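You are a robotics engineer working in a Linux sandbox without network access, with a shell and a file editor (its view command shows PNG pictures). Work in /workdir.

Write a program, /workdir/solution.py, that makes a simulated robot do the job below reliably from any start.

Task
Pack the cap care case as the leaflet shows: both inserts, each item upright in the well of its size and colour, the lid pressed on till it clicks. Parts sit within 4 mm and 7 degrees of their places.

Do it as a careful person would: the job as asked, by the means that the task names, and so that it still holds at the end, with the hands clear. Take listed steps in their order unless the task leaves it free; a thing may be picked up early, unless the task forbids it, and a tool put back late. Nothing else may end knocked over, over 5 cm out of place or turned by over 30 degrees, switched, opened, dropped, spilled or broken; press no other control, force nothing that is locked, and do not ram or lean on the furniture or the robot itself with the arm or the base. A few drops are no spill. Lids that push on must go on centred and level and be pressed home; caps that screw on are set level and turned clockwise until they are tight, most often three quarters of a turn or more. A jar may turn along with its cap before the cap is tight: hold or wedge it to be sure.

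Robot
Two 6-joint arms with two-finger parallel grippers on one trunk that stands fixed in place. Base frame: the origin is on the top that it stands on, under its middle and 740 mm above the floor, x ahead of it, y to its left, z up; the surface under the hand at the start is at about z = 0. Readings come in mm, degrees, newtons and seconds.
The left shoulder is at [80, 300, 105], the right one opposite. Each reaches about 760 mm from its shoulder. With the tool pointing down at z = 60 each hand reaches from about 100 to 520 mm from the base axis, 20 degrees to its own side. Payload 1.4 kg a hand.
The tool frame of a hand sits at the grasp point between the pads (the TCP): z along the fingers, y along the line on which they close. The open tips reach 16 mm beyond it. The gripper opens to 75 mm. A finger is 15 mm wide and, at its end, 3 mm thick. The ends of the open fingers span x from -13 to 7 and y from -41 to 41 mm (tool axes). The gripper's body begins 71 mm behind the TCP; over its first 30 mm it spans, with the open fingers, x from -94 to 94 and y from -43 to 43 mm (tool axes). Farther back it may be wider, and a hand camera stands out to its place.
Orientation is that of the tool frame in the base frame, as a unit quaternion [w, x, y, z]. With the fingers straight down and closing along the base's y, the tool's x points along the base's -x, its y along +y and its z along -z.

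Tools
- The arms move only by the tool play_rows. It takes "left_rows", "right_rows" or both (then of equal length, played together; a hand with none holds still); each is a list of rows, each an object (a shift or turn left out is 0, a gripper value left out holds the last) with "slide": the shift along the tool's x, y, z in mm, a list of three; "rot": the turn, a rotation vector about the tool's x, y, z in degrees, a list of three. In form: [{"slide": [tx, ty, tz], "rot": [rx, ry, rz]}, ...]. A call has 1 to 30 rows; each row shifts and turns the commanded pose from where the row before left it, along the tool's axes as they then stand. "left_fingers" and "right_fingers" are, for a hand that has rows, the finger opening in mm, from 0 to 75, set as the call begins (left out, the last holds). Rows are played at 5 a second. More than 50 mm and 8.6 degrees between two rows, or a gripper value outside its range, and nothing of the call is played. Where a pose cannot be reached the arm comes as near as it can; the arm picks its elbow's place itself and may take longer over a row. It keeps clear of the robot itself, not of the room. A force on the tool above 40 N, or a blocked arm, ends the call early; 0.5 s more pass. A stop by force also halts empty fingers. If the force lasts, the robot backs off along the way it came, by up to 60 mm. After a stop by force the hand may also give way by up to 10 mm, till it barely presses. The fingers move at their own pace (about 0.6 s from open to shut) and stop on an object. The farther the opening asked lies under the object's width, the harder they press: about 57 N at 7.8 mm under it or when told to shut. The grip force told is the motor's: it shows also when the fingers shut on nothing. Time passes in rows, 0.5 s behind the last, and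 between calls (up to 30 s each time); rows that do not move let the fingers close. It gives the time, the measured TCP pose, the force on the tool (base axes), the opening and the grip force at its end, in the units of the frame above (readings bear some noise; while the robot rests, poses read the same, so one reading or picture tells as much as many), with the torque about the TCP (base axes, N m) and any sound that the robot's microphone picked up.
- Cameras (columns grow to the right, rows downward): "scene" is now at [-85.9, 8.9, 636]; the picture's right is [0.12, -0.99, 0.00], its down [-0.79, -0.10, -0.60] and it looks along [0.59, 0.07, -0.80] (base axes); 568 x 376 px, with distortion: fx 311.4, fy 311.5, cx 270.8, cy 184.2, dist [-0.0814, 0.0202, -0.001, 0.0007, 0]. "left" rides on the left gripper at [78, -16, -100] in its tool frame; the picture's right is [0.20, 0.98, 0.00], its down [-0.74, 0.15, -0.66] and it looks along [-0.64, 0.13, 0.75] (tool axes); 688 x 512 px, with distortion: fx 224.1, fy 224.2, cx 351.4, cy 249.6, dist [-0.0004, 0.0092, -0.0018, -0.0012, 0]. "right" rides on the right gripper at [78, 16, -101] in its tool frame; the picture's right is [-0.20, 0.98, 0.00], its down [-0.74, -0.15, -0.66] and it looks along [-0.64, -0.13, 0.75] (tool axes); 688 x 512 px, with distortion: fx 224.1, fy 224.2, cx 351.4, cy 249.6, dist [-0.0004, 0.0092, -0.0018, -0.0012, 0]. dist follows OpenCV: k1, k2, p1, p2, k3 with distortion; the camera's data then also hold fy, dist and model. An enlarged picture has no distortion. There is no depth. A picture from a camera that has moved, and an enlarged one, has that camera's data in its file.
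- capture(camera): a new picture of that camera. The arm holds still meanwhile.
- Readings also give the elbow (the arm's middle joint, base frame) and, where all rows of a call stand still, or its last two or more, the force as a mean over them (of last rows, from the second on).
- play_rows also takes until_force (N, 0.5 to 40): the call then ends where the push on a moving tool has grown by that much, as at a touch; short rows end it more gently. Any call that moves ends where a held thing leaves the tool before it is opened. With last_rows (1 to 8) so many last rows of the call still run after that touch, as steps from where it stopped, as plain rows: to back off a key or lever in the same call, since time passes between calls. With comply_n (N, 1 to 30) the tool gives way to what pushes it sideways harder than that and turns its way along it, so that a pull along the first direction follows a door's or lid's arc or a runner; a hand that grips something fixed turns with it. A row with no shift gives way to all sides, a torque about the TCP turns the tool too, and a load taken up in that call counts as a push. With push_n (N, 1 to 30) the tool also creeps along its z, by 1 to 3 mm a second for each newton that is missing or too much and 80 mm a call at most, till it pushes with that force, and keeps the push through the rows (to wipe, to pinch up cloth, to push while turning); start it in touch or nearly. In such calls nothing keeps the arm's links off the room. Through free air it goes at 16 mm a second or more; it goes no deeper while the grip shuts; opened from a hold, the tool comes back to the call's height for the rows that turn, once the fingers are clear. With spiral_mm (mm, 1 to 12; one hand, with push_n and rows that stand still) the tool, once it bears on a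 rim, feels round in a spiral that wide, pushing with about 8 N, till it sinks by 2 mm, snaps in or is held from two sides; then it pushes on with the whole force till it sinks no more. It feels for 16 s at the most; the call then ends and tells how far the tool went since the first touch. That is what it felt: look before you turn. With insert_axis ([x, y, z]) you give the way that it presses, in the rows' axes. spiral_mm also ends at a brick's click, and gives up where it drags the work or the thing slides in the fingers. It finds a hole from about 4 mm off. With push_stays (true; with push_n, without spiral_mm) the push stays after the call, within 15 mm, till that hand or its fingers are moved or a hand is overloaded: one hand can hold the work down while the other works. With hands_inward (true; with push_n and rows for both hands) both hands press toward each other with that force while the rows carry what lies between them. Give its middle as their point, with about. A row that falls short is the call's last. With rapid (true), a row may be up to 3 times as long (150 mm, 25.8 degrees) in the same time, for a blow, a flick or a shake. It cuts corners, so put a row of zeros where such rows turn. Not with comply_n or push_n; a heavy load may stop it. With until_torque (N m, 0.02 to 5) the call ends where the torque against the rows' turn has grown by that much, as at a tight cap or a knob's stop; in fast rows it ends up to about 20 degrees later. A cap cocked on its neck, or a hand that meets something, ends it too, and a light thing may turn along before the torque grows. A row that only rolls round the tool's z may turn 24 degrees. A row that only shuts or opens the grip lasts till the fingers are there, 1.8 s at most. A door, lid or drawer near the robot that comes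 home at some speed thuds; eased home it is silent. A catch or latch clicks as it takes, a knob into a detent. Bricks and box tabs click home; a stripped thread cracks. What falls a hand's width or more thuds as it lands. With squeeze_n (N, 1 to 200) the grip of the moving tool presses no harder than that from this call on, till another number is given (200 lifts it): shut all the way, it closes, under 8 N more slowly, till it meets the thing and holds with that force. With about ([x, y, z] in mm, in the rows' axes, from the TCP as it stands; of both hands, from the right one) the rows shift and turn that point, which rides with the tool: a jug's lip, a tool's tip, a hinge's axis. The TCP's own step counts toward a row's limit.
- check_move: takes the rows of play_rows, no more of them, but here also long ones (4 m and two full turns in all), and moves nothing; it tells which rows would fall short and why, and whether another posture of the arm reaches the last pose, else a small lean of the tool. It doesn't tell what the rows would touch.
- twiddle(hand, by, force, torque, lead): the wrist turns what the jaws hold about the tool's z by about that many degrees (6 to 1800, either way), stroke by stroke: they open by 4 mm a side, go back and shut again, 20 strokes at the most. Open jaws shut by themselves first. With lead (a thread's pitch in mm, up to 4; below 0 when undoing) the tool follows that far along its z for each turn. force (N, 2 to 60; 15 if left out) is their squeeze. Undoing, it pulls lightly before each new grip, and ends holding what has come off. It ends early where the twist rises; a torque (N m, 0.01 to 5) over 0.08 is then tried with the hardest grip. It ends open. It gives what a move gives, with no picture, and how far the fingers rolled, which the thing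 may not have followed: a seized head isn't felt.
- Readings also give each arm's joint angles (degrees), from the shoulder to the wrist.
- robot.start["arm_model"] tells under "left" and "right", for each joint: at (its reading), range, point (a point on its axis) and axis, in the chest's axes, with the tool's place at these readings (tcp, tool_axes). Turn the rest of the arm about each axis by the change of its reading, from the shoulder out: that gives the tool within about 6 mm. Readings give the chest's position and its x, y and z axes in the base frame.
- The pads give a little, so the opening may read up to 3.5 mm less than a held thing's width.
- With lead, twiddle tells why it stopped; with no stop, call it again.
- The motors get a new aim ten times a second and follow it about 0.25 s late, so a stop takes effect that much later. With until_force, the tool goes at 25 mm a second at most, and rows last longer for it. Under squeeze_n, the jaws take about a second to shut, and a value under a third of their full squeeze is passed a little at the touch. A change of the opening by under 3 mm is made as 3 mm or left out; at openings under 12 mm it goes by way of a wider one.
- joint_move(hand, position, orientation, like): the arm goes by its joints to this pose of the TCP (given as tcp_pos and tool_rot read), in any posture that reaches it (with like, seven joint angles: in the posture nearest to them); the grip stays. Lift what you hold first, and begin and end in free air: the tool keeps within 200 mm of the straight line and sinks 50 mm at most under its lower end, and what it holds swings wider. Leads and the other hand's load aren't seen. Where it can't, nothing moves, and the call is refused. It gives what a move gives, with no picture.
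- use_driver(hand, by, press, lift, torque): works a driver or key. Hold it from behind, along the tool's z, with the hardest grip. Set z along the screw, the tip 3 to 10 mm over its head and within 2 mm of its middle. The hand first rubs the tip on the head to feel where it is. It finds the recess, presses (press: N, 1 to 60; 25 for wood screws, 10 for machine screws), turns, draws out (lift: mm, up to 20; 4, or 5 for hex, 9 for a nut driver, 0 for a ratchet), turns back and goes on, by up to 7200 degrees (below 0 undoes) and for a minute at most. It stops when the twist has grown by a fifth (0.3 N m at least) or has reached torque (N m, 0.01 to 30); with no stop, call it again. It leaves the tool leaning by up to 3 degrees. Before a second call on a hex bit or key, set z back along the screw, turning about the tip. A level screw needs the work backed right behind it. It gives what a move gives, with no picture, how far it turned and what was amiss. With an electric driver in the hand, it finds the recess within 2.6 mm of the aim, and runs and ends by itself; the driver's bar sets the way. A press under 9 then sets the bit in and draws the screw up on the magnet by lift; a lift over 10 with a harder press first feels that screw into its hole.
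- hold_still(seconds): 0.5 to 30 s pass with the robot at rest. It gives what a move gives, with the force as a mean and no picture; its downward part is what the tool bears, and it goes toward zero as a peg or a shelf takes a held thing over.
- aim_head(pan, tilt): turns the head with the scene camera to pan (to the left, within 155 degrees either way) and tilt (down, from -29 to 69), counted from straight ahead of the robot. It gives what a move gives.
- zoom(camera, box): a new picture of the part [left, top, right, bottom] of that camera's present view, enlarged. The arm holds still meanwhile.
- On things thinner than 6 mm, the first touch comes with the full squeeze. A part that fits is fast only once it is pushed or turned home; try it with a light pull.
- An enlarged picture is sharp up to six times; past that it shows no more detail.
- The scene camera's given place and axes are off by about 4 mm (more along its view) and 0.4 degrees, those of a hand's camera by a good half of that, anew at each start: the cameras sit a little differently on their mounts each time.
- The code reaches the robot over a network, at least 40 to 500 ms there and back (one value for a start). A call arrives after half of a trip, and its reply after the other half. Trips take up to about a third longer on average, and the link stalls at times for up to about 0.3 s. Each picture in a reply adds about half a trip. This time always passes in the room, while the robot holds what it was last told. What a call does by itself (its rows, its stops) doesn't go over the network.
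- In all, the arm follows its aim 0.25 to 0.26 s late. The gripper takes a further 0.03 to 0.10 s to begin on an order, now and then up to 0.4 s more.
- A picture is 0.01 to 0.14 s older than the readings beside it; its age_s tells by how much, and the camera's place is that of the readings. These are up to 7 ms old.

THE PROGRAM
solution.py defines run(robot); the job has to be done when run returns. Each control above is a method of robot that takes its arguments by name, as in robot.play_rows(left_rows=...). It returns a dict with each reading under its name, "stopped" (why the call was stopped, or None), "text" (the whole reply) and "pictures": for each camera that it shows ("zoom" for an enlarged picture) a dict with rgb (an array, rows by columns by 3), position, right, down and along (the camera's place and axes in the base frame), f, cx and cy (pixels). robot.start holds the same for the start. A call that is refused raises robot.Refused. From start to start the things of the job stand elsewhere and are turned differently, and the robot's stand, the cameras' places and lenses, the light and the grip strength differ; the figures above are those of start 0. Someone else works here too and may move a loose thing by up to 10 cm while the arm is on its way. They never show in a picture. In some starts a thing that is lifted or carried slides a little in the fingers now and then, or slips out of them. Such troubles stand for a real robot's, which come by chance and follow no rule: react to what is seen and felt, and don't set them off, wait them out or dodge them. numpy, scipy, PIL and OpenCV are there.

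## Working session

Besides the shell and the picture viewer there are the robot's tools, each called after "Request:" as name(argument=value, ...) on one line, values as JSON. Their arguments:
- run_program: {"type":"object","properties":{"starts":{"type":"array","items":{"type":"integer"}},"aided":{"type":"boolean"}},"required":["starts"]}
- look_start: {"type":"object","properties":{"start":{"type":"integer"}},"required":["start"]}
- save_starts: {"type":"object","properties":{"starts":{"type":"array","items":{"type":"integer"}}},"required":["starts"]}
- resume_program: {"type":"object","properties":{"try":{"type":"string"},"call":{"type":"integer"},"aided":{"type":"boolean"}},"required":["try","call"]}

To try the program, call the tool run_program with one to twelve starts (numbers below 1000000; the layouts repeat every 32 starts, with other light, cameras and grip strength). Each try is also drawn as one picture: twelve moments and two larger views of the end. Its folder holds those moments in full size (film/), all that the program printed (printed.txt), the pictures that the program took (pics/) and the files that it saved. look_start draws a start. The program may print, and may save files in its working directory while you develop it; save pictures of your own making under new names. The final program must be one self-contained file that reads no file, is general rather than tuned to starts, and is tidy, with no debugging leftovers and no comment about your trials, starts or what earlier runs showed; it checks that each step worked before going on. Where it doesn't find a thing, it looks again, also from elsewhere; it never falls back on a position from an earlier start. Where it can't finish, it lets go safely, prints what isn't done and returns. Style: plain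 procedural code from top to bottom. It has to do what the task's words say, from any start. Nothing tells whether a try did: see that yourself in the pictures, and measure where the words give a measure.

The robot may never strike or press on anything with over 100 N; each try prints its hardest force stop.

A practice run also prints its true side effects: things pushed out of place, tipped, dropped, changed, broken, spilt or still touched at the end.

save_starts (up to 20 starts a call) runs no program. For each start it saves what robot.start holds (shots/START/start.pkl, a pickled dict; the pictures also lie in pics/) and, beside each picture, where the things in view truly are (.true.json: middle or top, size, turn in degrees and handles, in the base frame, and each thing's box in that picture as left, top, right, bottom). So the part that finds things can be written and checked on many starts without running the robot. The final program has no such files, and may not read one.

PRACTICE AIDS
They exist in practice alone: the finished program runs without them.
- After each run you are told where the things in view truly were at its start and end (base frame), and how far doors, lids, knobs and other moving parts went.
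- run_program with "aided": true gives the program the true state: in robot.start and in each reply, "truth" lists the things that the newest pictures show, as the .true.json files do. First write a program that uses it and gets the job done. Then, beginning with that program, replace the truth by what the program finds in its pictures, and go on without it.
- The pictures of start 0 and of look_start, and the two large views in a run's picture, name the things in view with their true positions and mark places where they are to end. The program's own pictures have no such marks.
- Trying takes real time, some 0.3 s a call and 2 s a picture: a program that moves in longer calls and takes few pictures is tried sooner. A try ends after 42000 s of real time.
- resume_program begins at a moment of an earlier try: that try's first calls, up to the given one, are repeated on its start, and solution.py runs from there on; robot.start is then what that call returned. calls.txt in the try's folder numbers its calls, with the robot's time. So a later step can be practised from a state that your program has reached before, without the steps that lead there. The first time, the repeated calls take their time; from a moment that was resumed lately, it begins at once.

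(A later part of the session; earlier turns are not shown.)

```bash
cd /workdir && cat src/40_vision.py src/55_clear.py
```

```text
# ---------------------------------------------------------------- matching a thing to a picture

GRAZING = 0.12  # a face seen flatter than this cosine mirrors what lies behind it

def pixels(view, points):
    """Where points, given in the camera's axes, appear in the picture."""
    depth = np.maximum(points[..., 2], 1.0)
    x, y = np.clip(points[..., 0] / depth, -2.5, 2.5), np.clip(points[..., 1] / depth, -2.5, 2.5)
    if 'dist' in view:
        k1, k2, p1, p2 = view['dist'][:4]
        r2 = x * x + y * y
        swell = 1 + k1 * r2 + k2 * r2 * r2
        x, y = x * swell + 2 * p1 * x * y + p2 * (r2 + 2 * x * x), y * swell + p1 * (r2 + 2 * y * y) + 2 * p2 * x * y
    return np.stack([view['cx'] + view['f'] * x, view['cy'] + view.get('fy', view['f']) * y], -1)


def probe(image, places):
    """The image's values at places between its pixels."""
    count = places.size // 2
    flat = np.zeros((count // 256 + 1, 256, 2), np.float32)
    flat.reshape(-1, 2)[:count] = places.reshape(-1, 2)
    values = cv2.remap(image, flat, None, cv2.INTER_LINEAR).reshape((-1,) + image.shape[2:])
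    return values[:count].reshape(places.shape[:-1] + image.shape[2:])


def blurred(view, blur):
    """The picture's tones (log of the colour, balanced on the table's wood), smoothed by so many pixels."""
    if blur not in view['tones']:
        view['tones'][blur] = np.log(cv2.GaussianBlur(view['image'], (0, 0), blur) + 20)
    return view['tones'][blur]


def hidden(points, eye, solids, shrink=0.4):
    """Whether the line of sight to each point passes through one of the solids."""
    out = np.zeros(len(points), bool)
    for planes in solids:
        start = points @ planes[:, :3].T - planes[:, 3] + shrink
        slope = (eye - points) @ planes[:, :3].T
        cross = -start / np.where(np.abs(slope) < 1e-9, 1e-9, slope)
        enter = np.where(slope <= -1e-9, cross, 0).max(1, initial=0)
        leave = np.where(slope > -1e-9, cross, 1).min(1, initial=1)
        out |= enter < leave
    return out


def features(view, shape, seen, blockers):
    """The edge points and colour spots of a shape that show when its pose in the camera's axes is seen."""
    back = inverse(seen)
    eye, table = back[:3, 3], shape['edges']
    core, along, across, face, other, contrast = (table[:, i:i + 3] for i in range(0, 18, 3))
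    sight = unit(eye - core)
    first, second = (face * sight).sum(1), (other * sight).sum(1)
    outline = (first > GRAZING) != (second > GRAZING)
    sideways = unit(np.cross(along, sight))
    sideways *= np.sign((sideways * across).sum(1))[:, None]
    across = np.where(outline[:, None], sideways, across)
    flat = (face * other).sum(1) > 0.9
    weight = np.where(outline, 1.0, table[:, 19]) * (np.maximum(first, second) > np.where(flat, 0.25, GRAZING))
    rows = [np.c_[core + across * table[:, 18:19], along, across, contrast, weight, outline]]
    for radius, heights in shape['flanks']:
        swing = np.degrees(np.arccos(min(1.0, radius / max(norm(eye[:2]), 1e-6))))
        for sign in (-1, 1):
            normal = spin(2, sign * swing) @ unit(eye * [1, 1, 0])
            rest = np.tile([*UP, *normal, 0, 0, 0, 1, 1], (len(heights), 1))
            rows.append(np.c_[radius * normal + heights[:, None] * UP, rest])
    edges = np.vstack(rows)
    edges = edges[edges[:, 12] > 0]
    spots = shape['spots']
    spots = spots[(unit(eye - spots[:, :3]) * spots[:, 3:6]).sum(1) > 0.3]
    solids = [moved_planes(back, planes) for planes in blockers]
    found, total = [], 0
    for table in (edges, spots):
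        table = table[~hidden(table[:, :3], eye, shape['solids'][shape['clear']:], shape['shrink'])]
        total = total or max(len(table), 1)
        points = carry(seen, table[:, :3])
        free = (probe(view['free'], pixels(view, points)) > 0.99) & (points[:, 2] > 20)
        found.append(table[free & ~hidden(table[:, :3], eye, solids, -0.5)])
    edges, spots = found
    places = pixels(view, carry(seen, edges[:, :3]))
    run = pixels(view, carry(seen, edges[:, :3] + 0.1 * edges[:, 3:6])) - places
    normals = unit(run[:, ::-1] * [1, -1])
    away = pixels(view, carry(seen, edges[:, :3] + 0.1 * edges[:, 6:9])) - places
    normals *= np.sign((normals * away).sum(1))[:, None]
    return dict(points=edges[:, :3], across=edges[:, 6:9], contrast=edges[:, 9:12], weight=edges[:, 12],
                outline=edges[:, 13], places=places, normals=normals, spots=spots, seen=seen, share=len(edges) / total)


def likeness(tones, colour, upward=1.0):
    """From 0 to 1: how well tones fit a colour on a face that looks upward by so much, allowing for shade and gloss."""
    wanted = tone(colour, np.asarray(upward)[..., None])
    gap = tones - wanted
    light = gap.mean(-1)
    gap = gap - light[..., None]
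    hue = wanted - wanted.mean(-1, keepdims=True)
    strength = norm(hue)
    fade = (gap * unit(hue)).sum(-1)
    off = np.maximum((gap * gap).sum(-1) - fade ** 2, 0)
    miss = (off / (0.085 + 0.1 * strength) ** 2 + (fade / (0.11 + 0.28 * strength)) ** 2
            + (light / (0.4 + 0.12 * (upward < 0.5))) ** 2)
    return np.exp(-0.5 * miss)


def strength_of(change, contrast):
    """How strongly a change of tone looks like the edge: along its contrast where that is known."""
    return np.where(norm(contrast) > 0, (change * contrast).sum(-1), norm(change))


def match(view, marks, poses, blur):
    """A smooth score for each of many poses."""
    tones = blurred(view, blur)
    pick = slice(None, None, 1 + len(marks['points']) // 160)
    places = pixels(view, carry(poses, marks['points'][pick]))
    step = 1.2 * blur * marks['normals'][pick]
    change = strength_of(probe(tones, places + step) - probe(tones, places - step), marks['contrast'][pick])
    weight = marks['weight'][pick] * (probe(view['free'], places) > 0.99)
    score = (change / (np.abs(change) + 0.15) * weight).sum(1) / marks['weight'][pick].sum()
    return score + (0.15 if view['camera'] in HANDS else 0.5) * colour_fit(view, marks, poses, blur)


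def colour_fit(view, marks, poses, blur):
    spots = marks['spots'][::1 + len(marks['spots']) // 80]
    if not len(spots):
        return 0.5
    upward = spots[:, 3:6] @ (view['pose'] @ marks['seen'])[2, :3]
    tones = probe(blurred(view, min(blur, 1.4)), pixels(view, carry(poses, spots[:, :3])))
    return (likeness(tones, spots[:, 6:], upward).sum(-1) + 0.5) / (len(spots) + 1)


def find_edges(view, marks, reach):
    """For each edge point: how far along its normal the picture's edge lies, and how sure that is."""
    offsets = np.arange(-reach - 1.0, reach + 1.01, 0.5)
    line = marks['places'][:, None] + offsets[:, None] * marks['normals'][:, None]
    side = marks['normals'][:, None, ::-1] * [1, -1]
    profile = sum(probe(view['smooth'], line + k * side) for k in (-1, 0, 1)) / 3
    change = (profile[:, 2:] - profile[:, :-2]) / (profile.mean(1, keepdims=True) + 20)
    strength = strength_of(change, marks['contrast'][:, None])
    offsets = offsets[1:-1]
    peak = (strength[:, 1:-1] >= strength[:, :-2]) & (strength[:, 1:-1] > strength[:, 2:])
    peak &= probe(view['free'], line[:, 2:-2]) > 0.5
    best = np.argmax(strength[:, 1:-1] * peak * np.exp(-(offsets[1:-1] / reach) ** 2), 1) + 1
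    rows = np.arange(len(best))
    before, top, after = strength[rows, best - 1], strength[rows, best], strength[rows, best + 1]
    good = peak[rows, best - 1] & (top > 0.012)
    shift = offsets[best] + good * 0.25 * (before - after) / np.minimum(before - 2 * top + after, -1e-9)
    return shift, good * top ** 2 / (top ** 2 + 0.035 ** 2)


def slopes(view, marks, seen):
    """How each edge point moves along its normal with a step of the pose, or as the outline swells."""
    shifted = np.concatenate([carry(seen @ nudge(0.01 * np.eye(6)), marks['points']),
                              carry(seen, marks['points'] + 0.01 * marks['across'] * marks['outline'][:, None])[None]])
    return ((pixels(view, shifted) - marks['places']) * marks['normals']).sum(-1).T / 0.01


def scout(view, marks, root, doubt, random):
    """The pose that matches best in a narrowing random search; root spans the steps that are in doubt, by so many pixels."""
    steps, width = np.zeros((1, 6)), 1.2
    while doubt * width > 1.0:
        count = 900 if len(steps) == 1 and doubt > 5 else 240
        steps = np.vstack([steps, steps[np.arange(count) % len(steps)] + width * random.normal(size=(count, 6))])
        blur = 2.8 if doubt * width > 8 else 1.4 if doubt * width > 2.5 else 0.8
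        score = match(view, marks, marks['seen'] @ nudge(steps @ root.T), blur) - 0.002 * (steps ** 2).sum(1)
        steps, width = steps[np.argsort(-score)[:5]], width * 0.45
    return marks['seen'] @ nudge(root @ steps[0])


def settle(view, shape, guess, spread, seen, blockers, reaches):
    """Draw a pose onto the picture's edges, which are sought within ever fewer pixels; the outline may swell a little."""
    prior = np.zeros((7, 7))
    prior[:6, :6] = np.linalg.inv(spread)
    prior[6, 6] = 1 / (0.08 + 0.2 * seen[2, 3] / view['f']) ** 2
    for reach in reaches:
        marks = features(view, shape, seen, blockers)
        if len(marks['points']) < 12:
            return None
        shift, sure = find_edges(view, marks, reach)
        slope = slopes(view, marks, seen)
        so_far, step = np.append(step_of(inverse(guess) @ seen), 0), np.zeros(7)
        for tight in (reach, reach / 2, reach / 2.5, reach / 2.5):
            miss = shift - slope @ step
            weight = sure * marks['weight'] / (1 + (miss / tight) ** 2) ** 2
            weight = weight / (0.4 ** 2 * (1 + weight.sum() / 40))
            information = slope.T @ (slope * weight[:, None])
            step = np.linalg.solve(information + prior, slope.T @ (weight * shift) - prior @ so_far)
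        evidence, start = slope.T @ (weight * shift), seen
        seen = seen @ nudge(step[:6])
    swell = information[:6, 6] / (information[6, 6] + prior[6, 6])
    met = sure * np.exp(-0.5 * (miss / (0.7 + 0.15 * view['f'] / seen[2, 3])) ** 2)
    spans = [np.linalg.det(marks['normals'].T @ (marks['normals'] * (marks['weight'] * part)[:, None])) for part in (met, 1)]
    support = np.sqrt(max(spans[0], 0) / (spans[1] + 1))
    return dict(seen=seen, start=start, information=information[:6, :6] - np.outer(swell, information[6, :6]),
                evidence=evidence[:6] - swell * evidence[6], support=support, share=marks['share'],
                quality=support * float(colour_fit(view, marks, seen, 0.8)) ** 0.5,
                merit=support - 0.002 * (so_far + step)[:6] @ prior[:6, :6] @ (so_far + step)[:6])


def locate(view, shape, guess, spread, blockers, rounds):
    """Fit a thing's pose in the camera's axes, from a guess whose steps have the covariance spread; the best of some rounds.

    Gives the pose, the information matrix of the picture alone and a quality from 0 to 1, or None.
    """
    random, fits = np.random.default_rng(0), []
    marks = features(view, shape, guess, blockers)
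    if len(marks['points']) < 12:
        return None
    root = np.linalg.cholesky(spread)
    doubt = np.percentile(norm(slopes(view, marks, guess)[:, :6] @ root), 80)
    for count in range(min(rounds, 1 + int(doubt))):
        reaches = (12.0, 8.0) * (count % 2) + (4.0, 3.0, 2.0, 2.0)
        fits.append(settle(view, shape, guess, spread, scout(view, marks, root, doubt, random), blockers, reaches))
    return max(filter(None, fits), key=lambda fit: fit['merit'], default=None)


# ---------------------------------------------------------------- keeping clear

PARK = np.array([0.0, -35, 80, 20, 90, 0])
ASIDE = np.array([0.0, 15, 40, 80, 90, 0])
CRUISE = np.array([0.0, -10, 80, 78, 90, 0])
WIDE_BERTH = 22.0


def other_hand(hand):
    return 'left' if hand == 'right' else 'right'


def parked(job, hand):
    return norm(tool_of(hand, job.joints[hand])[:3, 3] - tool_of(hand, job.park)[:3, 3]) < 45


def bounded(planes):
    """A solid with the middle and the half sizes of a box round it."""
    centre = np.linalg.lstsq(planes[:, :3], planes[:, 3], rcond=None)[0]
    reach = planes[:, 3] - planes[:, :3] @ centre
    return planes, centre, np.minimum(0.5 * reach @ np.abs(planes[:, :3]), 1.75 * reach.max())


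def obstacles(job, hand, without=(), now=False):
    """All that a hand has to keep clear of, with the other arm parked or as it stands now."""
    other = other_hand(hand)
    frames = links(other, job.joints[other] if now else job.park)
    solids = [moved_planes(frames[link], box) for link, box in LINK_BOXES]
    solids += STAND + [MAST] + job.walls + solids_of(job, set(job.frames) - set(without))
    return [bounded(planes) for planes in solids]


def gaps_of(points, radii, solids, enough=40.0):
    """For each set of balls: the narrowest gap between them and the solids, up to what is enough."""
    flat, sizes = points.reshape(-1, 3), np.broadcast_to(radii, points.shape[:-1]).ravel()
    gaps = np.full(len(flat), enough)
    if len(flat):
        low, high = flat.min(0) - sizes.max() - enough, flat.max(0) + sizes.max() + enough
        for planes, centre, half in solids:
            if (centre + half > low).all() and (centre - half < high).all():
                near = np.flatnonzero(flat[:, 2] - sizes < centre[2] + half[2] + enough)
                for axis in (1, 0):
                    near = near[np.abs(flat[near, axis] - centre[axis]) - sizes[near] < half[axis] + enough]
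                gaps[near] = np.minimum(gaps[near], (planes[:, :3] @ flat[near].T - planes[:, 3:]).max(0) - sizes[near])
    return gaps.reshape(points.shape[:-1]).min(-1)


def body_gap(job, hand, joints, balls):
    """The gap between the balls that ride with a tool and the rods round each arm's foot and upper arm that the robot keeps it off."""
    frames, other, gaps = links(hand, joints), other_hand(hand), []
    rods = [(pose(arm_base(arm)), (0, -73, -78), (0, 73, -78), 47) for arm in HANDS]
    rods += [(upper, (0, 0, 0), (0, 0, UPPER_ARM), 46) for upper in (frames[1], links(other, job.park)[1])]
    for frame, low, high, radius in rods:
        local = carry(inverse(frame) @ frames[-1], balls[:, :3])
        gaps.append((norm(local - np.clip(local, low, high)) - 0.6 * balls[:, 3]).min(-1) - radius)
    return np.min(gaps, 0)


def clearance(job, hand, joints, balls, solids):
    """The narrowest gap round an arm, and round the balls that ride with its tool, for many sets of joint angles."""
    frames = true_links(job, hand, joints)
    groups = [(frames[-1], balls)] + list(zip(frames, LINK_BALLS))
    points = np.concatenate([carry(frame, group[:, :3]) for frame, group in groups], -2)
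    radii = np.concatenate([group[:, 3] for _, group in groups])
    return np.min([gaps_of(points, radii, solids), (points[..., 2] - radii).min(-1), body_gap(job, hand, joints, balls)], 0)


def body_balls(name):
    """A thing's outside as balls in its own axes."""
    shape = SHAPES[name]
    if name in ITEMS:
        ring = contour(shape['a'], shape['b'], 8)[0]
        points = np.vstack([ring + z * UP for z in np.linspace(0, shape['height'], 7)] + [np.zeros((1, 3))])
        return np.c_[points, np.zeros(len(points))]
    a, b, top = (72, 92, INSERT_TOP) if name in BAYS else (154, 99, LID_TOP)
    points = [contour(a, b, 9)[0] + z * UP for z in np.linspace(0, top, 2 + int(top / 30))]
    points.append([(x, y, z) for x in (-a, a) for y in (-b, b) for z in (0, top)])
    points.append([(x, y, 0 if name in BAYS else top - 2) for x in np.arange(12 - a, a, 12) for y in np.arange(12 - b, b, 12)][::1 if name in BAYS else 5])
    points = np.vstack(points)
    return np.c_[points, np.zeros(len(points))]


def loaded_balls(hand, opening, name, grip):
    """The hand and a thing that it holds with the tool posed so in the thing's axes; a leaning grip may creep straight."""
    body, lean = body_balls(name), np.degrees(np.arcsin(grip[2, 1]))
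    straight = pose(grip[:3, 3]) @ nudge(np.r_[0, 0, 0, lean * unit(np.cross(UP, grip[:3, 1]))]) @ pose(rot=grip[:3, :3])
    bodies = [np.c_[carry(inverse(way), body[:, :3]), body[:, 3]] for way in (grip, straight)[:1 + (abs(lean) > 4)]]
    return np.vstack([hand_balls(hand, opening), *bodies])


def workable(hand, joints):
    """Degrees to spare in the joints; none where the wrist would come back over the arm's base."""
    wrist = carry(inverse(links(hand, joints)[0]) @ links(hand, joints)[4], np.zeros((1, 3)))[..., 0, 0]
    return np.minimum(slack(joints), wrist - 50)


def route(job, hand, start, goal, balls, solids):
    """Joint angles to pass on a free way from start to goal, the goal included; None if none is found."""
    random = np.random.default_rng([len(job.packed), len(job.mishaps)])
    ends = np.array([start, goal])
    marks = np.array([[0, 0, 0], [84, 0, -107], [-95, 0, -70], [0, 60, 0]])
    end_gaps, end_places = clearance(job, hand, ends, balls, solids), tool_of(hand, ends)[:, :3, 3]

    def passable(joints, berth):
        away = norm(tool_of(hand, joints)[:, None, :3, 3] - end_places)
        wanted = np.minimum(berth, (np.minimum(end_gaps, 0.8 * end_gaps) - 0.5 + berth / 120 * away).min(1))
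        bent = (workable(hand, joints) > min(2, workable(hand, ends).min() - 1)) & (joints[:, 2] > min(42, ends[:, 2].min() - 1))
        return bent & (clearance(job, hand, joints, balls, solids) >= wanted)

    for berth, count in ((WIDE_BERTH, 30), (WIDE_BERTH / 2, 120), (WIDE_BERTH / 4, 300)):
        nodes = [ends]
        for end in ends:
            tool = tool_of(hand, end)
            nodes.append(joints_of(hand, pose(np.outer((20, 40, 70, 100), UP)) @ tool))
            nodes.append(joints_of(hand, tool @ pose(np.outer((-25, -50, -90), UP))))
            high = np.r_[end[0], CRUISE[1:5], end[5]]
            nodes.append(np.linspace(end, high, 5)[1:])
            toward = end + (high - end) * random.uniform(0, 1, (count, 1)) ** 2
            nodes.append(toward + random.normal(size=(count, 6)) * [14, 14, 16, 22, 14, 25] * random.uniform(0.1, 1.2, (count, 1)))
        between = np.linspace(start, goal, count)
        between[:, 1:5] += (CRUISE + random.normal(size=(count, 6)) * 14 - between)[:, 1:5] * random.uniform(0.3, 1.2, (count, 1))
        nodes = np.vstack(nodes + [between])
        nodes = nodes[(np.arange(len(nodes)) < 2) | passable(nodes, berth)]
        places = carry(tool_of(hand, nodes), marks)
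        lengths = np.maximum(norm(places[:, None] - places).max(-1), 2.5 * np.abs(nodes[:, None] - nodes).max(-1))
        costs, tried = lengths + 40, set()
        while len(tried) < 5 * count:
            before = dijkstra(costs, indices=0, return_predecessors=True)[1]
            if before[1] < 0:
                break
            way = [1]
            while way[0]:
                way.insert(0, before[way[0]])
            for i, j in zip(way, way[1:]):
                if (i, j) not in tried:
                    tried.add((i, j))
                    line = np.linspace(nodes[i], nodes[j], int(lengths[i, j] / max(berth / 2, 7)) + 3)[1:-1]
                    if not (passable(line[::4], berth).all() and passable(line, berth).all()):
                        costs[i, j] = costs[j, i] = 0
                        costs[:, [i, j]] += 20 * (costs[:, [i, j]] > 0)
                        break
            else:
                return nodes[way[1:]]
    return None
```

```bash
cd /workdir && cat src/45_belief.py; cat rr.py; cat e22.py
```

```text
# ---------------------------------------------------------------- where everything is
#
# One Kalman filter holds the errors of the cameras' seats, of the arms' readings and of each thing's pose.
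# An arm has: offsets of six joints, sag of four, the seat of its base, play at the tool, the seat of its camera.

PLAY = np.array([0.9, 0.9, 0.7, 0.18, 0.18, 0.18])
ARM_DOUBT = np.r_[1.5, 2, 2, 2.5, 2.5, 2.5, 0.15, 0.15, 0.5, 0.5, 4, 4, 3, 0.3, 0.3, 0.5, PLAY, 1.5, 1.5, 2, 0.2, 0.2, 0.2]
SCENE_DOUBT = np.array([3, 3, 5, 0.35, 0.35, 0.35])
HEAD, HEAD_CAMERA = np.array([-160.0, 0.0, 694.0]), pose([91, 0, 25], [[0, 0, 1], [-1, 0, 0], [0, -1, 0]])
SIZES = {'scene': 6, 'left': 28, 'right': 28, **{name: 6 for name in SHAPES}}
SLOTS = {name: slice(end - SIZES[name], end) for name, end in zip(SIZES, itertools.accumulate(SIZES.values()))}
STATES = sum(SIZES.values())


def picture_pose(picture):
    axes = np.array([picture['right'], picture['down'], picture['along']], float).T
    return pose(picture['position'], Rotation.from_matrix(axes).as_matrix())


def new_job(robot):
    """All that the program keeps: readings, commands, and what it believes about the table."""
    start = robot.start
    doubt = np.r_[SCENE_DOUBT, ARM_DOUBT, ARM_DOUBT, np.zeros(6 * len(SHAPES))]
    job = SimpleNamespace(robot=robot, reply=start, lenses=start['pictures'], gains={},
                          aims={}, joints={}, mounts={}, openings={},
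                          errors=np.zeros(STATES), cov=np.diag(doubt ** 2), frames={}, parents={}, walls=[], bare=None,
                          last_seen={}, alarms=[], mishaps=[], packed=[], clicked=False, park=PARK)
    for hand in HANDS:
        job.aims[hand] = tool_read(start, hand)
        job.joints[hand] = joints_of(hand, job.aims[hand])
        job.mounts[hand] = inverse(job.aims[hand]) @ picture_pose(start['pictures'][hand])
        job.openings[hand] = start[hand + '_opening']
    return job


def base_seat(hand, errors):
    return pose(arm_base(hand)) @ nudge(errors[..., 10:16]) @ pose(-arm_base(hand))


def true_links(job, hand, joints, errors=None):
    """Where the links and the tool truly are when the joints read so."""
    errors = job.errors[SLOTS[hand]] if errors is None else errors
    bent = joints + errors[..., :6]
    bent[..., 1:5] += errors[..., 6:10] * gravity(hand, joints)
    seat = base_seat(hand, errors)
    frames = [seat @ frame for frame in links(hand, bent)]
    return frames[:-1] + [frames[-1] @ nudge(errors[..., 16:22])]


def true_tool(job, hand):
    return true_links(job, hand, job.joints[hand])[-1]


def joints_for(job, hand, tools):
    """What the joints have to read for the tool truly to stand at these poses."""
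    errors = job.errors[SLOTS[hand]]
    bent = joints_of(hand, inverse(base_seat(hand, errors)) @ tools @ inverse(nudge(errors[16:22])))
    joints = bent - errors[:6]
    joints[..., 1:5] -= errors[6:10] * gravity(hand, joints)
    return joints


def whereabouts(job, name):
    """The pose of a thing or of a hand's camera, and how it steps in its own axes with each error."""
    if name is None:
        return np.eye(4), np.zeros((6, STATES))
    errors = job.errors[SLOTS[name]]
    if name in HANDS:
        trials = errors + 0.01 * np.eye(29, 28, -1)
        frames = true_links(job, name, job.joints[name], trials)[-1] @ job.mounts[name] @ nudge(trials[:, 22:])
        slope = np.zeros((6, STATES))
        slope[:, SLOTS[name]] = step_of(inverse(frames[0]) @ frames[1:]).T / 0.01
        return frames[0], slope
    parent, slope = whereabouts(job, job.parents[name])
    frame = job.frames[name] @ nudge(errors)
    slope = adjoint(inverse(frame)) @ slope
    slope[:, SLOTS[name]] += np.eye(6)
    return parent @ frame, slope


def where(job, name):
    if name is None:
        return np.eye(4)
    if name in HANDS:
        return true_tool(job, name) @ job.mounts[name] @ nudge(job.errors[SLOTS[name]][22:])
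    return where(job, job.parents[name]) @ job.frames[name] @ nudge(job.errors[SLOTS[name]])


def camera_of(job, view):
    if view['camera'] in HANDS:
        return whereabouts(job, view['camera'])
    slope = np.zeros((6, STATES))
    slope[:, SLOTS['scene']] = np.eye(6)
    return view['pose'] @ nudge(job.errors[SLOTS['scene']]), slope


def sighting(job, view, name):
    """A thing's expected pose in the camera's axes, and how that steps with each error."""
    (camera, camera_slope), (frame, slope) = camera_of(job, view), whereabouts(job, name)
    seen = inverse(camera) @ frame
    return seen, slope - adjoint(inverse(seen)) @ camera_slope


def doubt_of(frame, shift, turn, height=0.15, lean=0.05):
    """The covariance, in a thing's own axes, of shifts and turns on the table and of small ones off it."""
    both = np.kron(np.eye(2), frame[:3, :3])
    return both.T @ np.diag([shift, shift, height, lean, lean, turn]) ** 2 @ both


def believe(job, name, frame, spread, parent=None):
    """Start afresh on a thing: its pose in the base frame, how doubtful that is, and what it rides on."""
    slot = SLOTS[name]
    job.frames[name], job.parents[name] = inverse(where(job, parent)) @ frame, parent
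    job.errors[slot] = job.cov[slot, :] = job.cov[:, slot] = 0
    job.cov[slot, slot] = spread


def hand_over(job, name, parent):
    """Let a thing ride on another parent from now on; all that is known of it stays."""
    (frame, slope), (base, base_slope) = whereabouts(job, name), whereabouts(job, parent)
    local, change = inverse(base) @ frame, np.eye(STATES)
    change[SLOTS[name]] = slope - adjoint(inverse(local)) @ base_slope
    job.cov = change @ job.cov @ change.T
    job.frames[name], job.parents[name], job.errors[SLOTS[name]] = local, parent, 0


def loosen(job, name, spread):
    """Add to the doubt about a thing's pose, or about the play of an arm."""
    slot = np.arange(STATES)[SLOTS[name]][16 * (name in HANDS):][:6]
    job.cov[np.ix_(slot, slot)] += spread


def insist(job, slope, miss, doubt):
    """Take into the filter that some measures, which step so with the errors, are greater by so much."""
    gain = job.cov @ slope.T @ np.linalg.inv(slope @ job.cov @ slope.T + np.diag(np.square(doubt)))
    job.errors = job.errors + gain @ miss
    job.cov = job.cov - gain @ slope @ job.cov


def turn_round(job, name):
    """Give a thing's own axes half a turn; all that is known of it stays."""
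    slot, half = SLOTS[name], standing(0, 0, 180)
    signs = np.ones(STATES)
    signs[slot] = (-1, -1, 1, -1, -1, 1)
    job.frames[name] = job.frames[name] @ half
    job.errors, job.cov = job.errors * signs, job.cov * np.outer(signs, signs)


def note_joints(job, hand, tool):
    """Take a new reading; the farther the arm went, the less of its play is still known."""
    joints = joints_of(hand, tool)
    keep = np.exp(-np.abs(joints - job.joints[hand]).sum() / 6)
    play = np.arange(STATES)[SLOTS[hand]][16:22]
    job.joints[hand] = joints
    job.errors[play] *= keep
    job.cov[play, :] *= keep
    job.cov[:, play] *= keep
    job.cov[play, play] += (1 - keep ** 2) * PLAY ** 2


def arm_solids(job, hand, lens=True):
    frames = true_links(job, hand, job.joints[hand])
    parts = hand_solids(job.openings[hand]) + lens * [box_planes((64, -34, -126), (102, 34, -88))]
    return [moved_planes(frames[link], box) for link, box in LINK_BOXES] + [moved_planes(frames[-1], part) for part in parts]


def blockers_of(job, view, name, seen):
    """The solids, in the camera's axes, that may hide a part of a thing seen so."""
    back = inverse(camera_of(job, view)[0])
    if 'robot' not in view:
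        view['robot'] = [moved_planes(back, planes) for planes in view['arms']]
    solids = list(view['robot'])
    middle = carry(seen, [SHAPES[name]['middle']])[0]
    for other in job.frames:
        if other == name or other == 'case lid':
            continue
        frame, shape = back @ where(job, other), SHAPES[other]
        centre = carry(frame, [shape['middle']])[0]
        nearest = middle * np.clip(centre @ middle / (middle @ middle), 0, 1)
        if norm(centre - nearest) < shape['extent'] + SHAPES[name]['extent']:
            solids += [moved_planes(frame, planes) for planes in shape['solids']]
    return solids


def shape_now(job, name):
    """A thing's shape as it is now: the eraser is squashed to the opening of the fingers that hold it."""
    if name != 'suede eraser' or job.parents[name] not in HANDS:
        return SHAPES[name]
    a, b, colour, form = ITEMS[name][3:]
    half = job.openings[job.parents[name]] / 2 + 0.15
    return stacked(item_shape(*((min(half, a), b) if half < a + 3 else (a, min(half, b))), colour, form))


def measure(job, view, name, loose=0.0, rounds=1):
    """Fit a thing to a picture near where it is expected; loose is the covariance of a chance displacement."""
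    guess, slope = sighting(job, view, name)
    spread = slope @ job.cov @ slope.T + loose + np.diag([0.3, 0.3, 0.3, 0.1, 0.1, 0.1]) ** 2
    return locate(view, shape_now(job, name), guess, spread, blockers_of(job, view, name, guess), rounds)


def learn(job, view, name, fit, loose, culprit):
    """Take a fit into the filter. Where it contradicts the filter, the culprit is taken to have been displaced."""
    turn = np.degrees(0.15 / SHAPES[name]['extent'])
    floor = np.linalg.inv(np.eye(6) + fit['information'] @ np.diag([0.12, 0.12, 0.12, turn, turn, turn]) ** 2)
    information, evidence = floor @ fit['information'], floor @ fit['evidence']
    guess, slope = sighting(job, view, name)
    gap = step_of(inverse(guess) @ fit['seen'])
    surprise = gap @ np.linalg.solve(np.eye(6) + information @ slope @ job.cov @ slope.T, information @ gap)
    if surprise > 22:
        loosen(job, culprit, loose)
    before = job.errors.copy()
    for _ in range(2):
        guess, slope = sighting(job, view, name)
        gain = job.cov @ slope.T @ np.linalg.inv(np.eye(6) + information @ slope @ job.cov @ slope.T)
        miss = step_of(inverse(guess) @ fit['start']) + slope @ (job.errors - before)
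        job.errors = before + gain @ (evidence + information @ miss)
    job.cov -= gain @ information @ slope @ job.cov
    job.cov = (job.cov + job.cov.T) / 2


def table_grid(step, centre=None, radius=None):
    """Points on the table within the robot's reach, or round a centre."""
    low, high = ((-50, -900), (740, 900)) if centre is None else (centre[:2] - radius, centre[:2] + radius)
    x, y = np.meshgrid(np.arange(low[0], high[0], step), np.arange(low[1], high[1], step), indexing='ij')
    return np.stack([x, y, 0 * x], -1)


def solids_of(job, names):
    return [moved_planes(where(job, name), planes) for name in names for planes in SHAPES[name]['solids']]


def shown(job, view, points):
    """Where points of the base frame appear in a view, and whether they lie within it."""
    local = carry(inverse(camera_of(job, view)[0]), points)
    places = pixels(view, local)
    return places, (probe(view['free'], places) > 0.99) & (local[..., 2] > 20)


def bare_points(job, view, points):
    """Which of these points of the table a view shows with nothing known in the way, and where."""
    places, inside = shown(job, view, points)
    solids = view['arms'] + job.walls + solids_of(job, job.frames)
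    if 'care case' in job.frames:
        solids.append(moved_planes(where(job, 'care case'), box_planes((-153, -98, 0), (153, 98, 18))))
    inside[inside] = ~hidden(points[inside] + UP, camera_of(job, view)[0][:3, 3], solids, -4)
    return places, inside


def wood_gains(job, view):
    """The factors, pixel by pixel, that bring the table's wood to its standard colour; the last ones where none shows."""
    points = table_grid(11).reshape(-1, 3)
    points = points[(points[:, 0] > 0) & (np.abs(points[:, 1]) < 830)]
    places, bare = bare_points(job, view, points)
    tones = np.log(probe(view['rgb'], places[bare]) + 5.0)
    warmth = tones[:, 0] - tones[:, 2]
    wood = (warmth > 0.25) & (warmth < 1.2) & (np.abs(tones[:, 0] - tones[:, 1] - 0.38 * warmth) < 0.15)
    if wood.sum() < 40:
        return job.gains.get(view['camera'], 1.0)
    wood &= np.abs(warmth - np.percentile(warmth[wood], 70)) < 0.15
    usual = np.median(tones[wood], 0)
    job.gains[view['camera']] = np.array(COLOURS['wood']) / (np.exp(usual) - 5)
    rows, columns = view['rgb'].shape[:2]
    cells = np.stack(np.meshgrid(np.linspace(0, columns, 16), np.linspace(0, rows, 12)), -1)
    reach = 55 * view['f'] / norm(points[bare][wood] - view['pose'][:3, 3])
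    weights = np.exp(-0.5 * (norm(cells[:, :, None] - places[bare][wood]) / reach) ** 2)
    shade = weights @ np.clip((tones[wood] - usual).mean(1), -0.7, 0.4) / (weights.sum(-1) + 1)
    return job.gains[view['camera']] * cv2.resize(np.exp(-0.8 * shade), (columns, rows))[..., None]


def view_of(job, camera, picture):
    """A picture made ready for matching."""
    view = {key: picture[key] for key in ('f', 'fy', 'cx', 'cy', 'dist', 'rgb') if key in picture}
    view.update(camera=camera, pose=picture_pose(picture), tones={})
    if camera in HANDS:
        note_joints(job, camera, view['pose'] @ inverse(job.mounts[camera]))
    view['free'] = np.pad(np.ones(np.subtract(picture['rgb'].shape[:2], 6), np.float32), 3)
    view['arms'] = arm_solids(job, 'left', camera != 'left') + arm_solids(job, 'right', camera != 'right') + STAND
    view['image'] = (picture['rgb'] * wood_gains(job, view)).astype(np.float32)
    view['smooth'] = cv2.GaussianBlur(view['image'], (0, 0), 0.7)
    return view


def look_all(job, camera):
    return view_of(job, camera, job.robot.capture(camera=camera)['pictures'][camera])


def enlarge(job, camera, place, power):
    """A view of the camera's picture round a place in it, enlarged so many times."""
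    size = np.array(job.lenses[camera]['rgb'].shape[1::-1], float)
    half = size / 2 / np.clip(power, 1.02, 6)
    middle = np.clip(place, half, size - half)
    reply = job.robot.zoom(camera=camera, box=[*(middle - half).tolist(), *(middle + half).tolist()])
    return view_of(job, camera, reply['pictures']['zoom'])


def look(job, camera, point, radius):
    """A view that shows so many mm round a point; the head turns to it."""
    lens = job.lenses[camera]
    if camera in HANDS:
        frame = where(job, camera)
    else:
        toward = point - HEAD
        pan = np.degrees(np.arctan2(toward[1], toward[0]))
        tilt = min(68.0, np.degrees(np.arctan2(-toward[2], norm(toward[:2]))) + 2)
        job.robot.aim_head(pan=float(pan), tilt=float(tilt))
        frame = pose(HEAD, spin(2, pan) @ spin(1, tilt)) @ HEAD_CAMERA
    local = carry(inverse(frame), [point])[0]
    return enlarge(job, camera, pixels(lens, local), len(lens['rgb']) / 2 * local[2] / (lens['f'] * radius))


"""replay a logged dev run offline up to a call: job,G,views = replay(rundir, n)"""
import pickle,glob,os,json,re,sys,time,cv2,numpy as np
from types import SimpleNamespace
np.set_printoptions(precision=1,suppress=True,linewidth=170)
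class End(Exception): pass
def picfile(f):
    j=json.load(open(f[:-4]+'.json'));j['rgb']=cv2.imread(f)[...,::-1].copy();return j
class Player:
    class Refused(Exception): pass
    def __init__(s,d,n0,stop):
        s.log=pickle.load(open(d+'/log.pkl','rb'));s.start=s.log[0][2];s.n=n0;s.stop=stop;s.truth={}
        files=sorted([f for f in glob.glob(d+'/pics/*.png') if not os.path.basename(f).startswith('000')],key=lambda f:int(os.path.basename(f).split('_')[0]))
        s.files=dict(zip([i for i,l in enumerate(s.log) if l[0] in('zoom','capture')],files))
        for l in s.log[:n0+1]: s.truth.update({t['name']:t for t in l[2].get('truth',[])})
    def __getattr__(s,k):
        def f(**kw):
            if s.n>=s.stop or s.n+1>=len(s.log): raise End()
            if s.log[s.n+1][0]!=k: print('DIVERGED at',s.n+1,k,s.log[s.n+1][0]);raise End()
            s.n+=1;r=dict(s.log[s.n][2]);s.truth.update({t['name']:t for t in r.get('truth',[])})
            if k in('zoom','capture'): r['pictures']={'zoom' if k=='zoom' else kw['camera']:picfile(s.files[s.n])}
            return r
        return f
def module(d=None):
    src=open(d+'/solution.py' if d else '/workdir/sol.py').read().split('\nimport pickle,time')[0]
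    G={'__name__':'m'};exec(compile(src,'own' if d else '/workdir/sol.py','exec'),G);return G
def replay(d,stop,own=True,hook=None):
    d=d if '/' in d else '/workdir/runs/'+d
    G=module(d if own else None)
    snaps=[n for n in (int(re.findall(r'snap(\d+)',f)[0]) for f in glob.glob(d+'/snap*.pkl')) if n<stop]
    n0=max(snaps,default=0);p=Player(d,n0,stop)
    job=G['new_job'](p)
    if n0:
        vars(job).update(pickle.load(open(f'{d}/snap{n0}.pkl','rb'))[0]);G['survey']=lambda job:True
    views={};vo=G['view_of']
    def view_of(job,*a):
        v=vo(job,*a);views[p.n]=(v,{k:(x.copy() if hasattr(x,'copy') else x) for k,x in vars(job).items() if k!='robot'},dict(p.truth));return v
    G['view_of']=view_of;G['new_job']=lambda r:job
    if hook: hook(G,job)
    try: G['run'](p)
    except End: pass
    return job,SimpleNamespace(**G),views
def state(views,n): return SimpleNamespace(robot=None,**{k:(x.copy() if hasattr(x,'copy') else x) for k,x in views[n][1].items()})
def draw(S,job,view,name,seen,img=None,col=(255,0,0),k=1):
    img=cv2.resize(view['rgb'],None,fx=k,fy=k,interpolation=cv2.INTER_CUBIC) if img is None else img
    m=S.features(view,S.SHAPES[name],seen,S.blockers_of(job,view,name,seen))
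    for p in m['places']: cv2.circle(img,tuple(np.int32(((p+.5)*k-.5)*16)),14,col,-1,cv2.LINE_AA,4)
    return img
def show(ims,cols=2,size=None):
    h=max(i.shape[0] for i in ims);w=max(i.shape[1] for i in ims)
    ims=[np.pad(i,((0,h-i.shape[0]),(0,w-i.shape[1]),(0,0))) for i in ims]+[np.zeros((h,w,3),np.uint8)]*(-len(ims)%cols)
    im=np.vstack([np.hstack(ims[i:i+cols]) for i in range(0,len(ims),cols)])
    if size: im=cv2.resize(im,None,fx=size/im.shape[1],fy=size/im.shape[1],interpolation=cv2.INTER_AREA)
    cv2.imwrite('/workdir/pics/m.png',im[...,::-1])

# dev: emulate slips out of the fingers early in a carry
_play=play
DROPS={}
def play(job,hand,aims,**o):
    n=getattr(job,'now',None)
    if not DROPS:
        r=np.random.default_rng(int(abs(job.robot.start['left_tcp_pos'][2])*10));DROPS['r']=r
        for group in (STEPS[0],STEPS[1],STEPS[2][:2],STEPS[2][2:],STEPS[3]): DROPS[group[r.integers(len(group))]]=1
    if DROPS.get(n) and job.parents.get(n)==hand and getattr(job,'leg',None) and len(aims)>8:
        DROPS[n]=0;k=int(DROPS['r'].integers(3,8))
        _play(job,hand,aims[:k]);note(job,'NOTE DROP',n,where(job,n)[:3,3])
        _play(job,hand,[job.aims[hand]],fingers=job.openings[hand]+10);_play(job,hand,[job.aims[hand]]*3);_play(job,hand,[job.aims[hand]],fingers=0)
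        return False
    return _play(job,hand,aims,**o)
```

```bash
cd /workdir && cat spy.py e19.py ns.sh; ls runs | tail -40; du -sh runs; df -h /workdir | tail -1
```

```text
import pickle,time,traceback,os,glob
np.set_printoptions(precision=1,suppress=True,linewidth=170)
class Spy:
    """dev only: logs every call"""
    def __init__(s,robot,n=0): s.r=robot;s.n=n;s.start=robot.start;s.Refused=robot.Refused;s.log=[('start',{},robot.start)];s.truth={t['name']:t for t in robot.start.get('truth',[])};s.job=None
    def __getattr__(s,k):
        def f(**kw):
            s.n+=1
            r=getattr(s.r,k)(**kw);s.log.append((k,kw,{a:b for a,b in r.items() if a!='pictures' or KEEP}))
            for t in r.get('truth',[]):
                o=s.truth.get(t['name']);j=s.job
                if o and j and norm(np.subtract(o['centre'],t['centre']))>2.5 and t['name']!=getattr(j,'now',None):
                    note(j,'MOVED',t['name'],o['centre'],o['yaw'],'->',t['centre'],t['yaw'],'tilt',t['tilt'])
                s.truth[t['name']]=t
            if s.job and r.get('stopped'): note(s.job,'STOP',r['stopped'][:110])
            if s.job:
                for l in r.get('text','').split('\n'):
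                    if any(w in l for w in ('sound','would','short','click','thud','left the','heard')) and l!=r.get('stopped'): note(s.job,'TEXT',l[:160])
            return r
        return f
KEEP=False
_new_job=new_job
def tpose(t): return standing(t['centre'][0],t['centre'][1],t['yaw'],t['foot_top_z'][0])
def jobstate(job): return {k:v for k,v in vars(job).items() if k!='robot'}
def snap(job):
    st=jobstate(job);st['reply']={k:v for k,v in st['reply'].items() if k!='pictures'}
    pickle.dump((st,job.robot.truth),open(f'snap{job.robot.n}.pkl','wb'));note(job,'snap')
def begin(robot):
    """fresh job, or the one saved at the call that this run resumes from"""
    if robot.start.get('time_s',1)==0:
        job=_new_job(Spy(robot));job.robot.job=job
        return job,False
    d,n=open('/workdir/resume.txt').read().split()
    st,T=pickle.load(open(f'/workdir/runs/{d}/snap{n}.pkl','rb'))
    spy=Spy(robot,int(n));spy.truth.update(T)
    job=SimpleNamespace(robot=spy,**{**jobstate(_new_job(spy)),**st}) if 'pictures' in robot.start and len(robot.start['pictures'])==3 else SimpleNamespace(robot=spy,**{'park':PARK,'mishaps':[],'alarms':[],'clicked':False,'last_seen':{},**st})
    spy.job=job
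    return job,True
def finish(job):
    pickle.dump(job.robot.log,open('log.pkl','wb'));pickle.dump((jobstate(job),job.robot.truth),open('job.pkl','wb'))
def note(job,*a):
    with open('notes.txt','a') as f: print(f'[{job.robot.n}]',*a,file=f)
def tru(job,n):
    t=job.robot.truth.get(n);return t and (t['centre'],t['yaw'],t['tilt'])
def tiltof(G): return float(np.degrees(np.arctan2(-G[2,0],-G[2,2])))
_check,_plan,_take,_put,_glide,_pack,_forget,_travel,_centre_on,_measure=check,plan,take,put,glide,pack,forget,travel,centre_on,measure
FITS=[]
def measure(job,view,name,*a,**k):
    f=_measure(job,view,name,*a,**k);FITS.append(f);return f
def check(job,view,name,*a,**k):
    FITS.clear();b=where(job,name);c=camera_of(job,view)[0];st={k:(v.copy() if hasattr(v,'copy') else v) for k,v in jobstate(job).items()}
    r=_check(job,view,name,*a,**k)
    note(job,'  check' if r else '  CHECK FAILED',view['camera'],name,' '.join(f"{grade(f):.2f}/{f['share']:.1f}" if f else '-' for f in FITS),step_of(inverse(b)@where(job,name)),f"cam {norm(carry(camera_of(job,view)[0]@inverse(c),[b[:3,3]])[0]-b[:3,3]):.1f}")
    if not r or max(map(grade,FITS))<.6:
        st.pop('lenses');st.pop('reply')
        pickle.dump((st,{k:v for k,v in view.items() if k not in('tones','smooth')},name,a,job.robot.truth.get(name)),open(f'weak{job.robot.n}_{name[:4]}.pkl','wb'))
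    return r
def plan(job,name,*a,**k):
    t=time.process_time();leg=_plan(job,name,*a,**k)
    if leg: note(job,'PLAN',name,leg.hand,'held' if leg.start is None else '',f'tilt {tiltof(leg.grip):.0f} lean {np.degrees(np.arcsin(leg.grip[2,1])):.0f} w {leg.width:.0f} cost {leg.cost:.1f}',leg.parent,leg.target[:3,3],f'{time.process_time()-t:.0f}s',tru(job,name),where(job,name)[:3,3])
    else: note(job,'NO PLAN',name,tru(job,name),where(job,name)[:3,3])
    return leg
def take(job,leg):
    job.leg=None;r=_take(job,leg);note(job,'take' if r else 'TAKE FAILED',job.openings[leg.hand],tru(job,leg.name),step_of(inverse(leg.grip)@grip_on(job,leg)) if leg.name in job.frames else '');return r
def put(job,leg):
    job.leg=leg;r=_put(job,leg);job.leg=None;note(job,'put' if r else 'PUT FAILED',tru(job,leg.name),where(job,leg.name)[:3,3] if leg.name in job.frames else '');return r
def glide(job,hand,tools,*a,**k):
    leg=getattr(job,'leg',None);m=lambda:step_of(inverse(where(job,leg.parent)@leg.target)@where(job,leg.name))
    on=leg and job.parents.get(leg.name)==hand and (leg.parent is None or leg.parent in job.frames)
    if on: b=m();want=step_of(inverse(where(job,leg.parent)@leg.target)@np.reshape(tools,(-1,4,4))[-1]@inverse(grip_on(job,leg)))[2]
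    r=_glide(job,hand,tools,*a,**k)
    if on: note(job,f'  glide to {want:.0f}',b,'->',m(),job.reply[hand+'_ft_force'])
    else: note(job,'  glide err',step_of(inverse(np.reshape(tools,(-1,4,4))[-1])@true_tool(job,hand)))
    return r
def travel(job,hand,goal,*a,**k):
    r=_travel(job,hand,goal,*a,**k)
    if not r: note(job,'TRAVEL FAILED',hand,goal,job.joints[hand])
    return r
_doubt_at=doubt_at
def doubt_at(job,*a):
    r=_doubt_at(job,*a);note(job,f"  doubt {r:.1f}");return r
def forget(job,name): note(job,'FORGET',name,tru(job,name));_forget(job,name)
def pack(job,name):
    job.now=name;r=_pack(job,name);job.now=None;note(job,'PACKED' if r else 'NOT PACKED',name,tru(job,name));snap(job);return r
_search=search
def search(job,name):
    t=time.process_time();r=_search(job,name);f=where(job,name) if r else None
    note(job,'SEARCH',name,f'{time.process_time()-t:.0f}s',tru(job,name),r and (carry(f,[SHAPES[name]['middle']])[0],round(float(lean_of(f)))));return r

_home=home_already
def home_already(job,name,last):
    FITS.clear();r=_home(job,name,last)
    if FITS: note(job,'NOTE home_already',name,r,[f and (round(f['quality'],2),round(f['share'],2)) for f in FITS])
    return r
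_patrol=patrol
def patrol(job,view,names):
    if names is ITEMS:
        note(job,'inspect',[(n[:5],)+((round(float(f['quality']),2),round(f['share'],1)) if f else ()) for n in names for f in [_measure(job,view,n)]])
    _patrol(job,view,names)
_let_go=let_go
def let_go(job): note(job,'NOTE let_go',[n for n in job.frames if job.parents[n] in HANDS]);_let_go(job)

_run,_survey=run,survey
def run(robot):
    global new_job,survey
    job,res=begin(robot)
    new_job=lambda r: job
    def survey(job):
        if res: return True
        r=_survey(job);print('missing',[n for n in NEEDED if n not in job.frames]);snap(job);return r
    try: _run(robot)
    finally: print(job.robot.n);finish(job)
#!/bin/bash
# ns.sh run [starts]: only what went wrong, and relays
r=$1;shift
for d in $( [ $# = 0 ] && ls -d runs/${r}_start* || for s in "$@"; do echo runs/${r}_start$s; done); do echo "== $d"; grep -E 'FAILED|MOVED|STOP|TEXT|NO PLAN|NOT PACKED|FORGET|SEARCH|NOTE|PLAN.* cost [0-9.]+ None|PLAN.* cost ([4-9]|[0-9][0-9])\.|PLAN.*held' $d/notes.txt | grep -v -E "heard: snap|CHECK FAILED (left|right) care case (0.00|-)" | sed -E 's/\.0([],) ])/\1/g; s/ +/ /g; s/None//g; s/\[0\. 0\. 0\. 0\. 0\. 0\.\] cam 0\.0//' | cut -c1-${W:-140} | head -${H:-30}; done
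038_start32
038_start43
039_start100
039_start101
039_start102
039_start71
039_start74
039_start89
039_start94
039_start96
040_start71
041_start103
041_start104
041_start105
041_start110
041_start111
041_start112
041_start113
041_start115
041_start116
041_start121
042_start103
042_start115
042_start117
042_start118
042_start119
042_start120
042_start122
042_start123
042_start124
042_start125
042_start127
043_start128
043_start129
043_start130
043_start131
043_start132
043_start133
044_start130
045_start132
12G	runs
/dev/vda        252G   15G   67G  18% /
```

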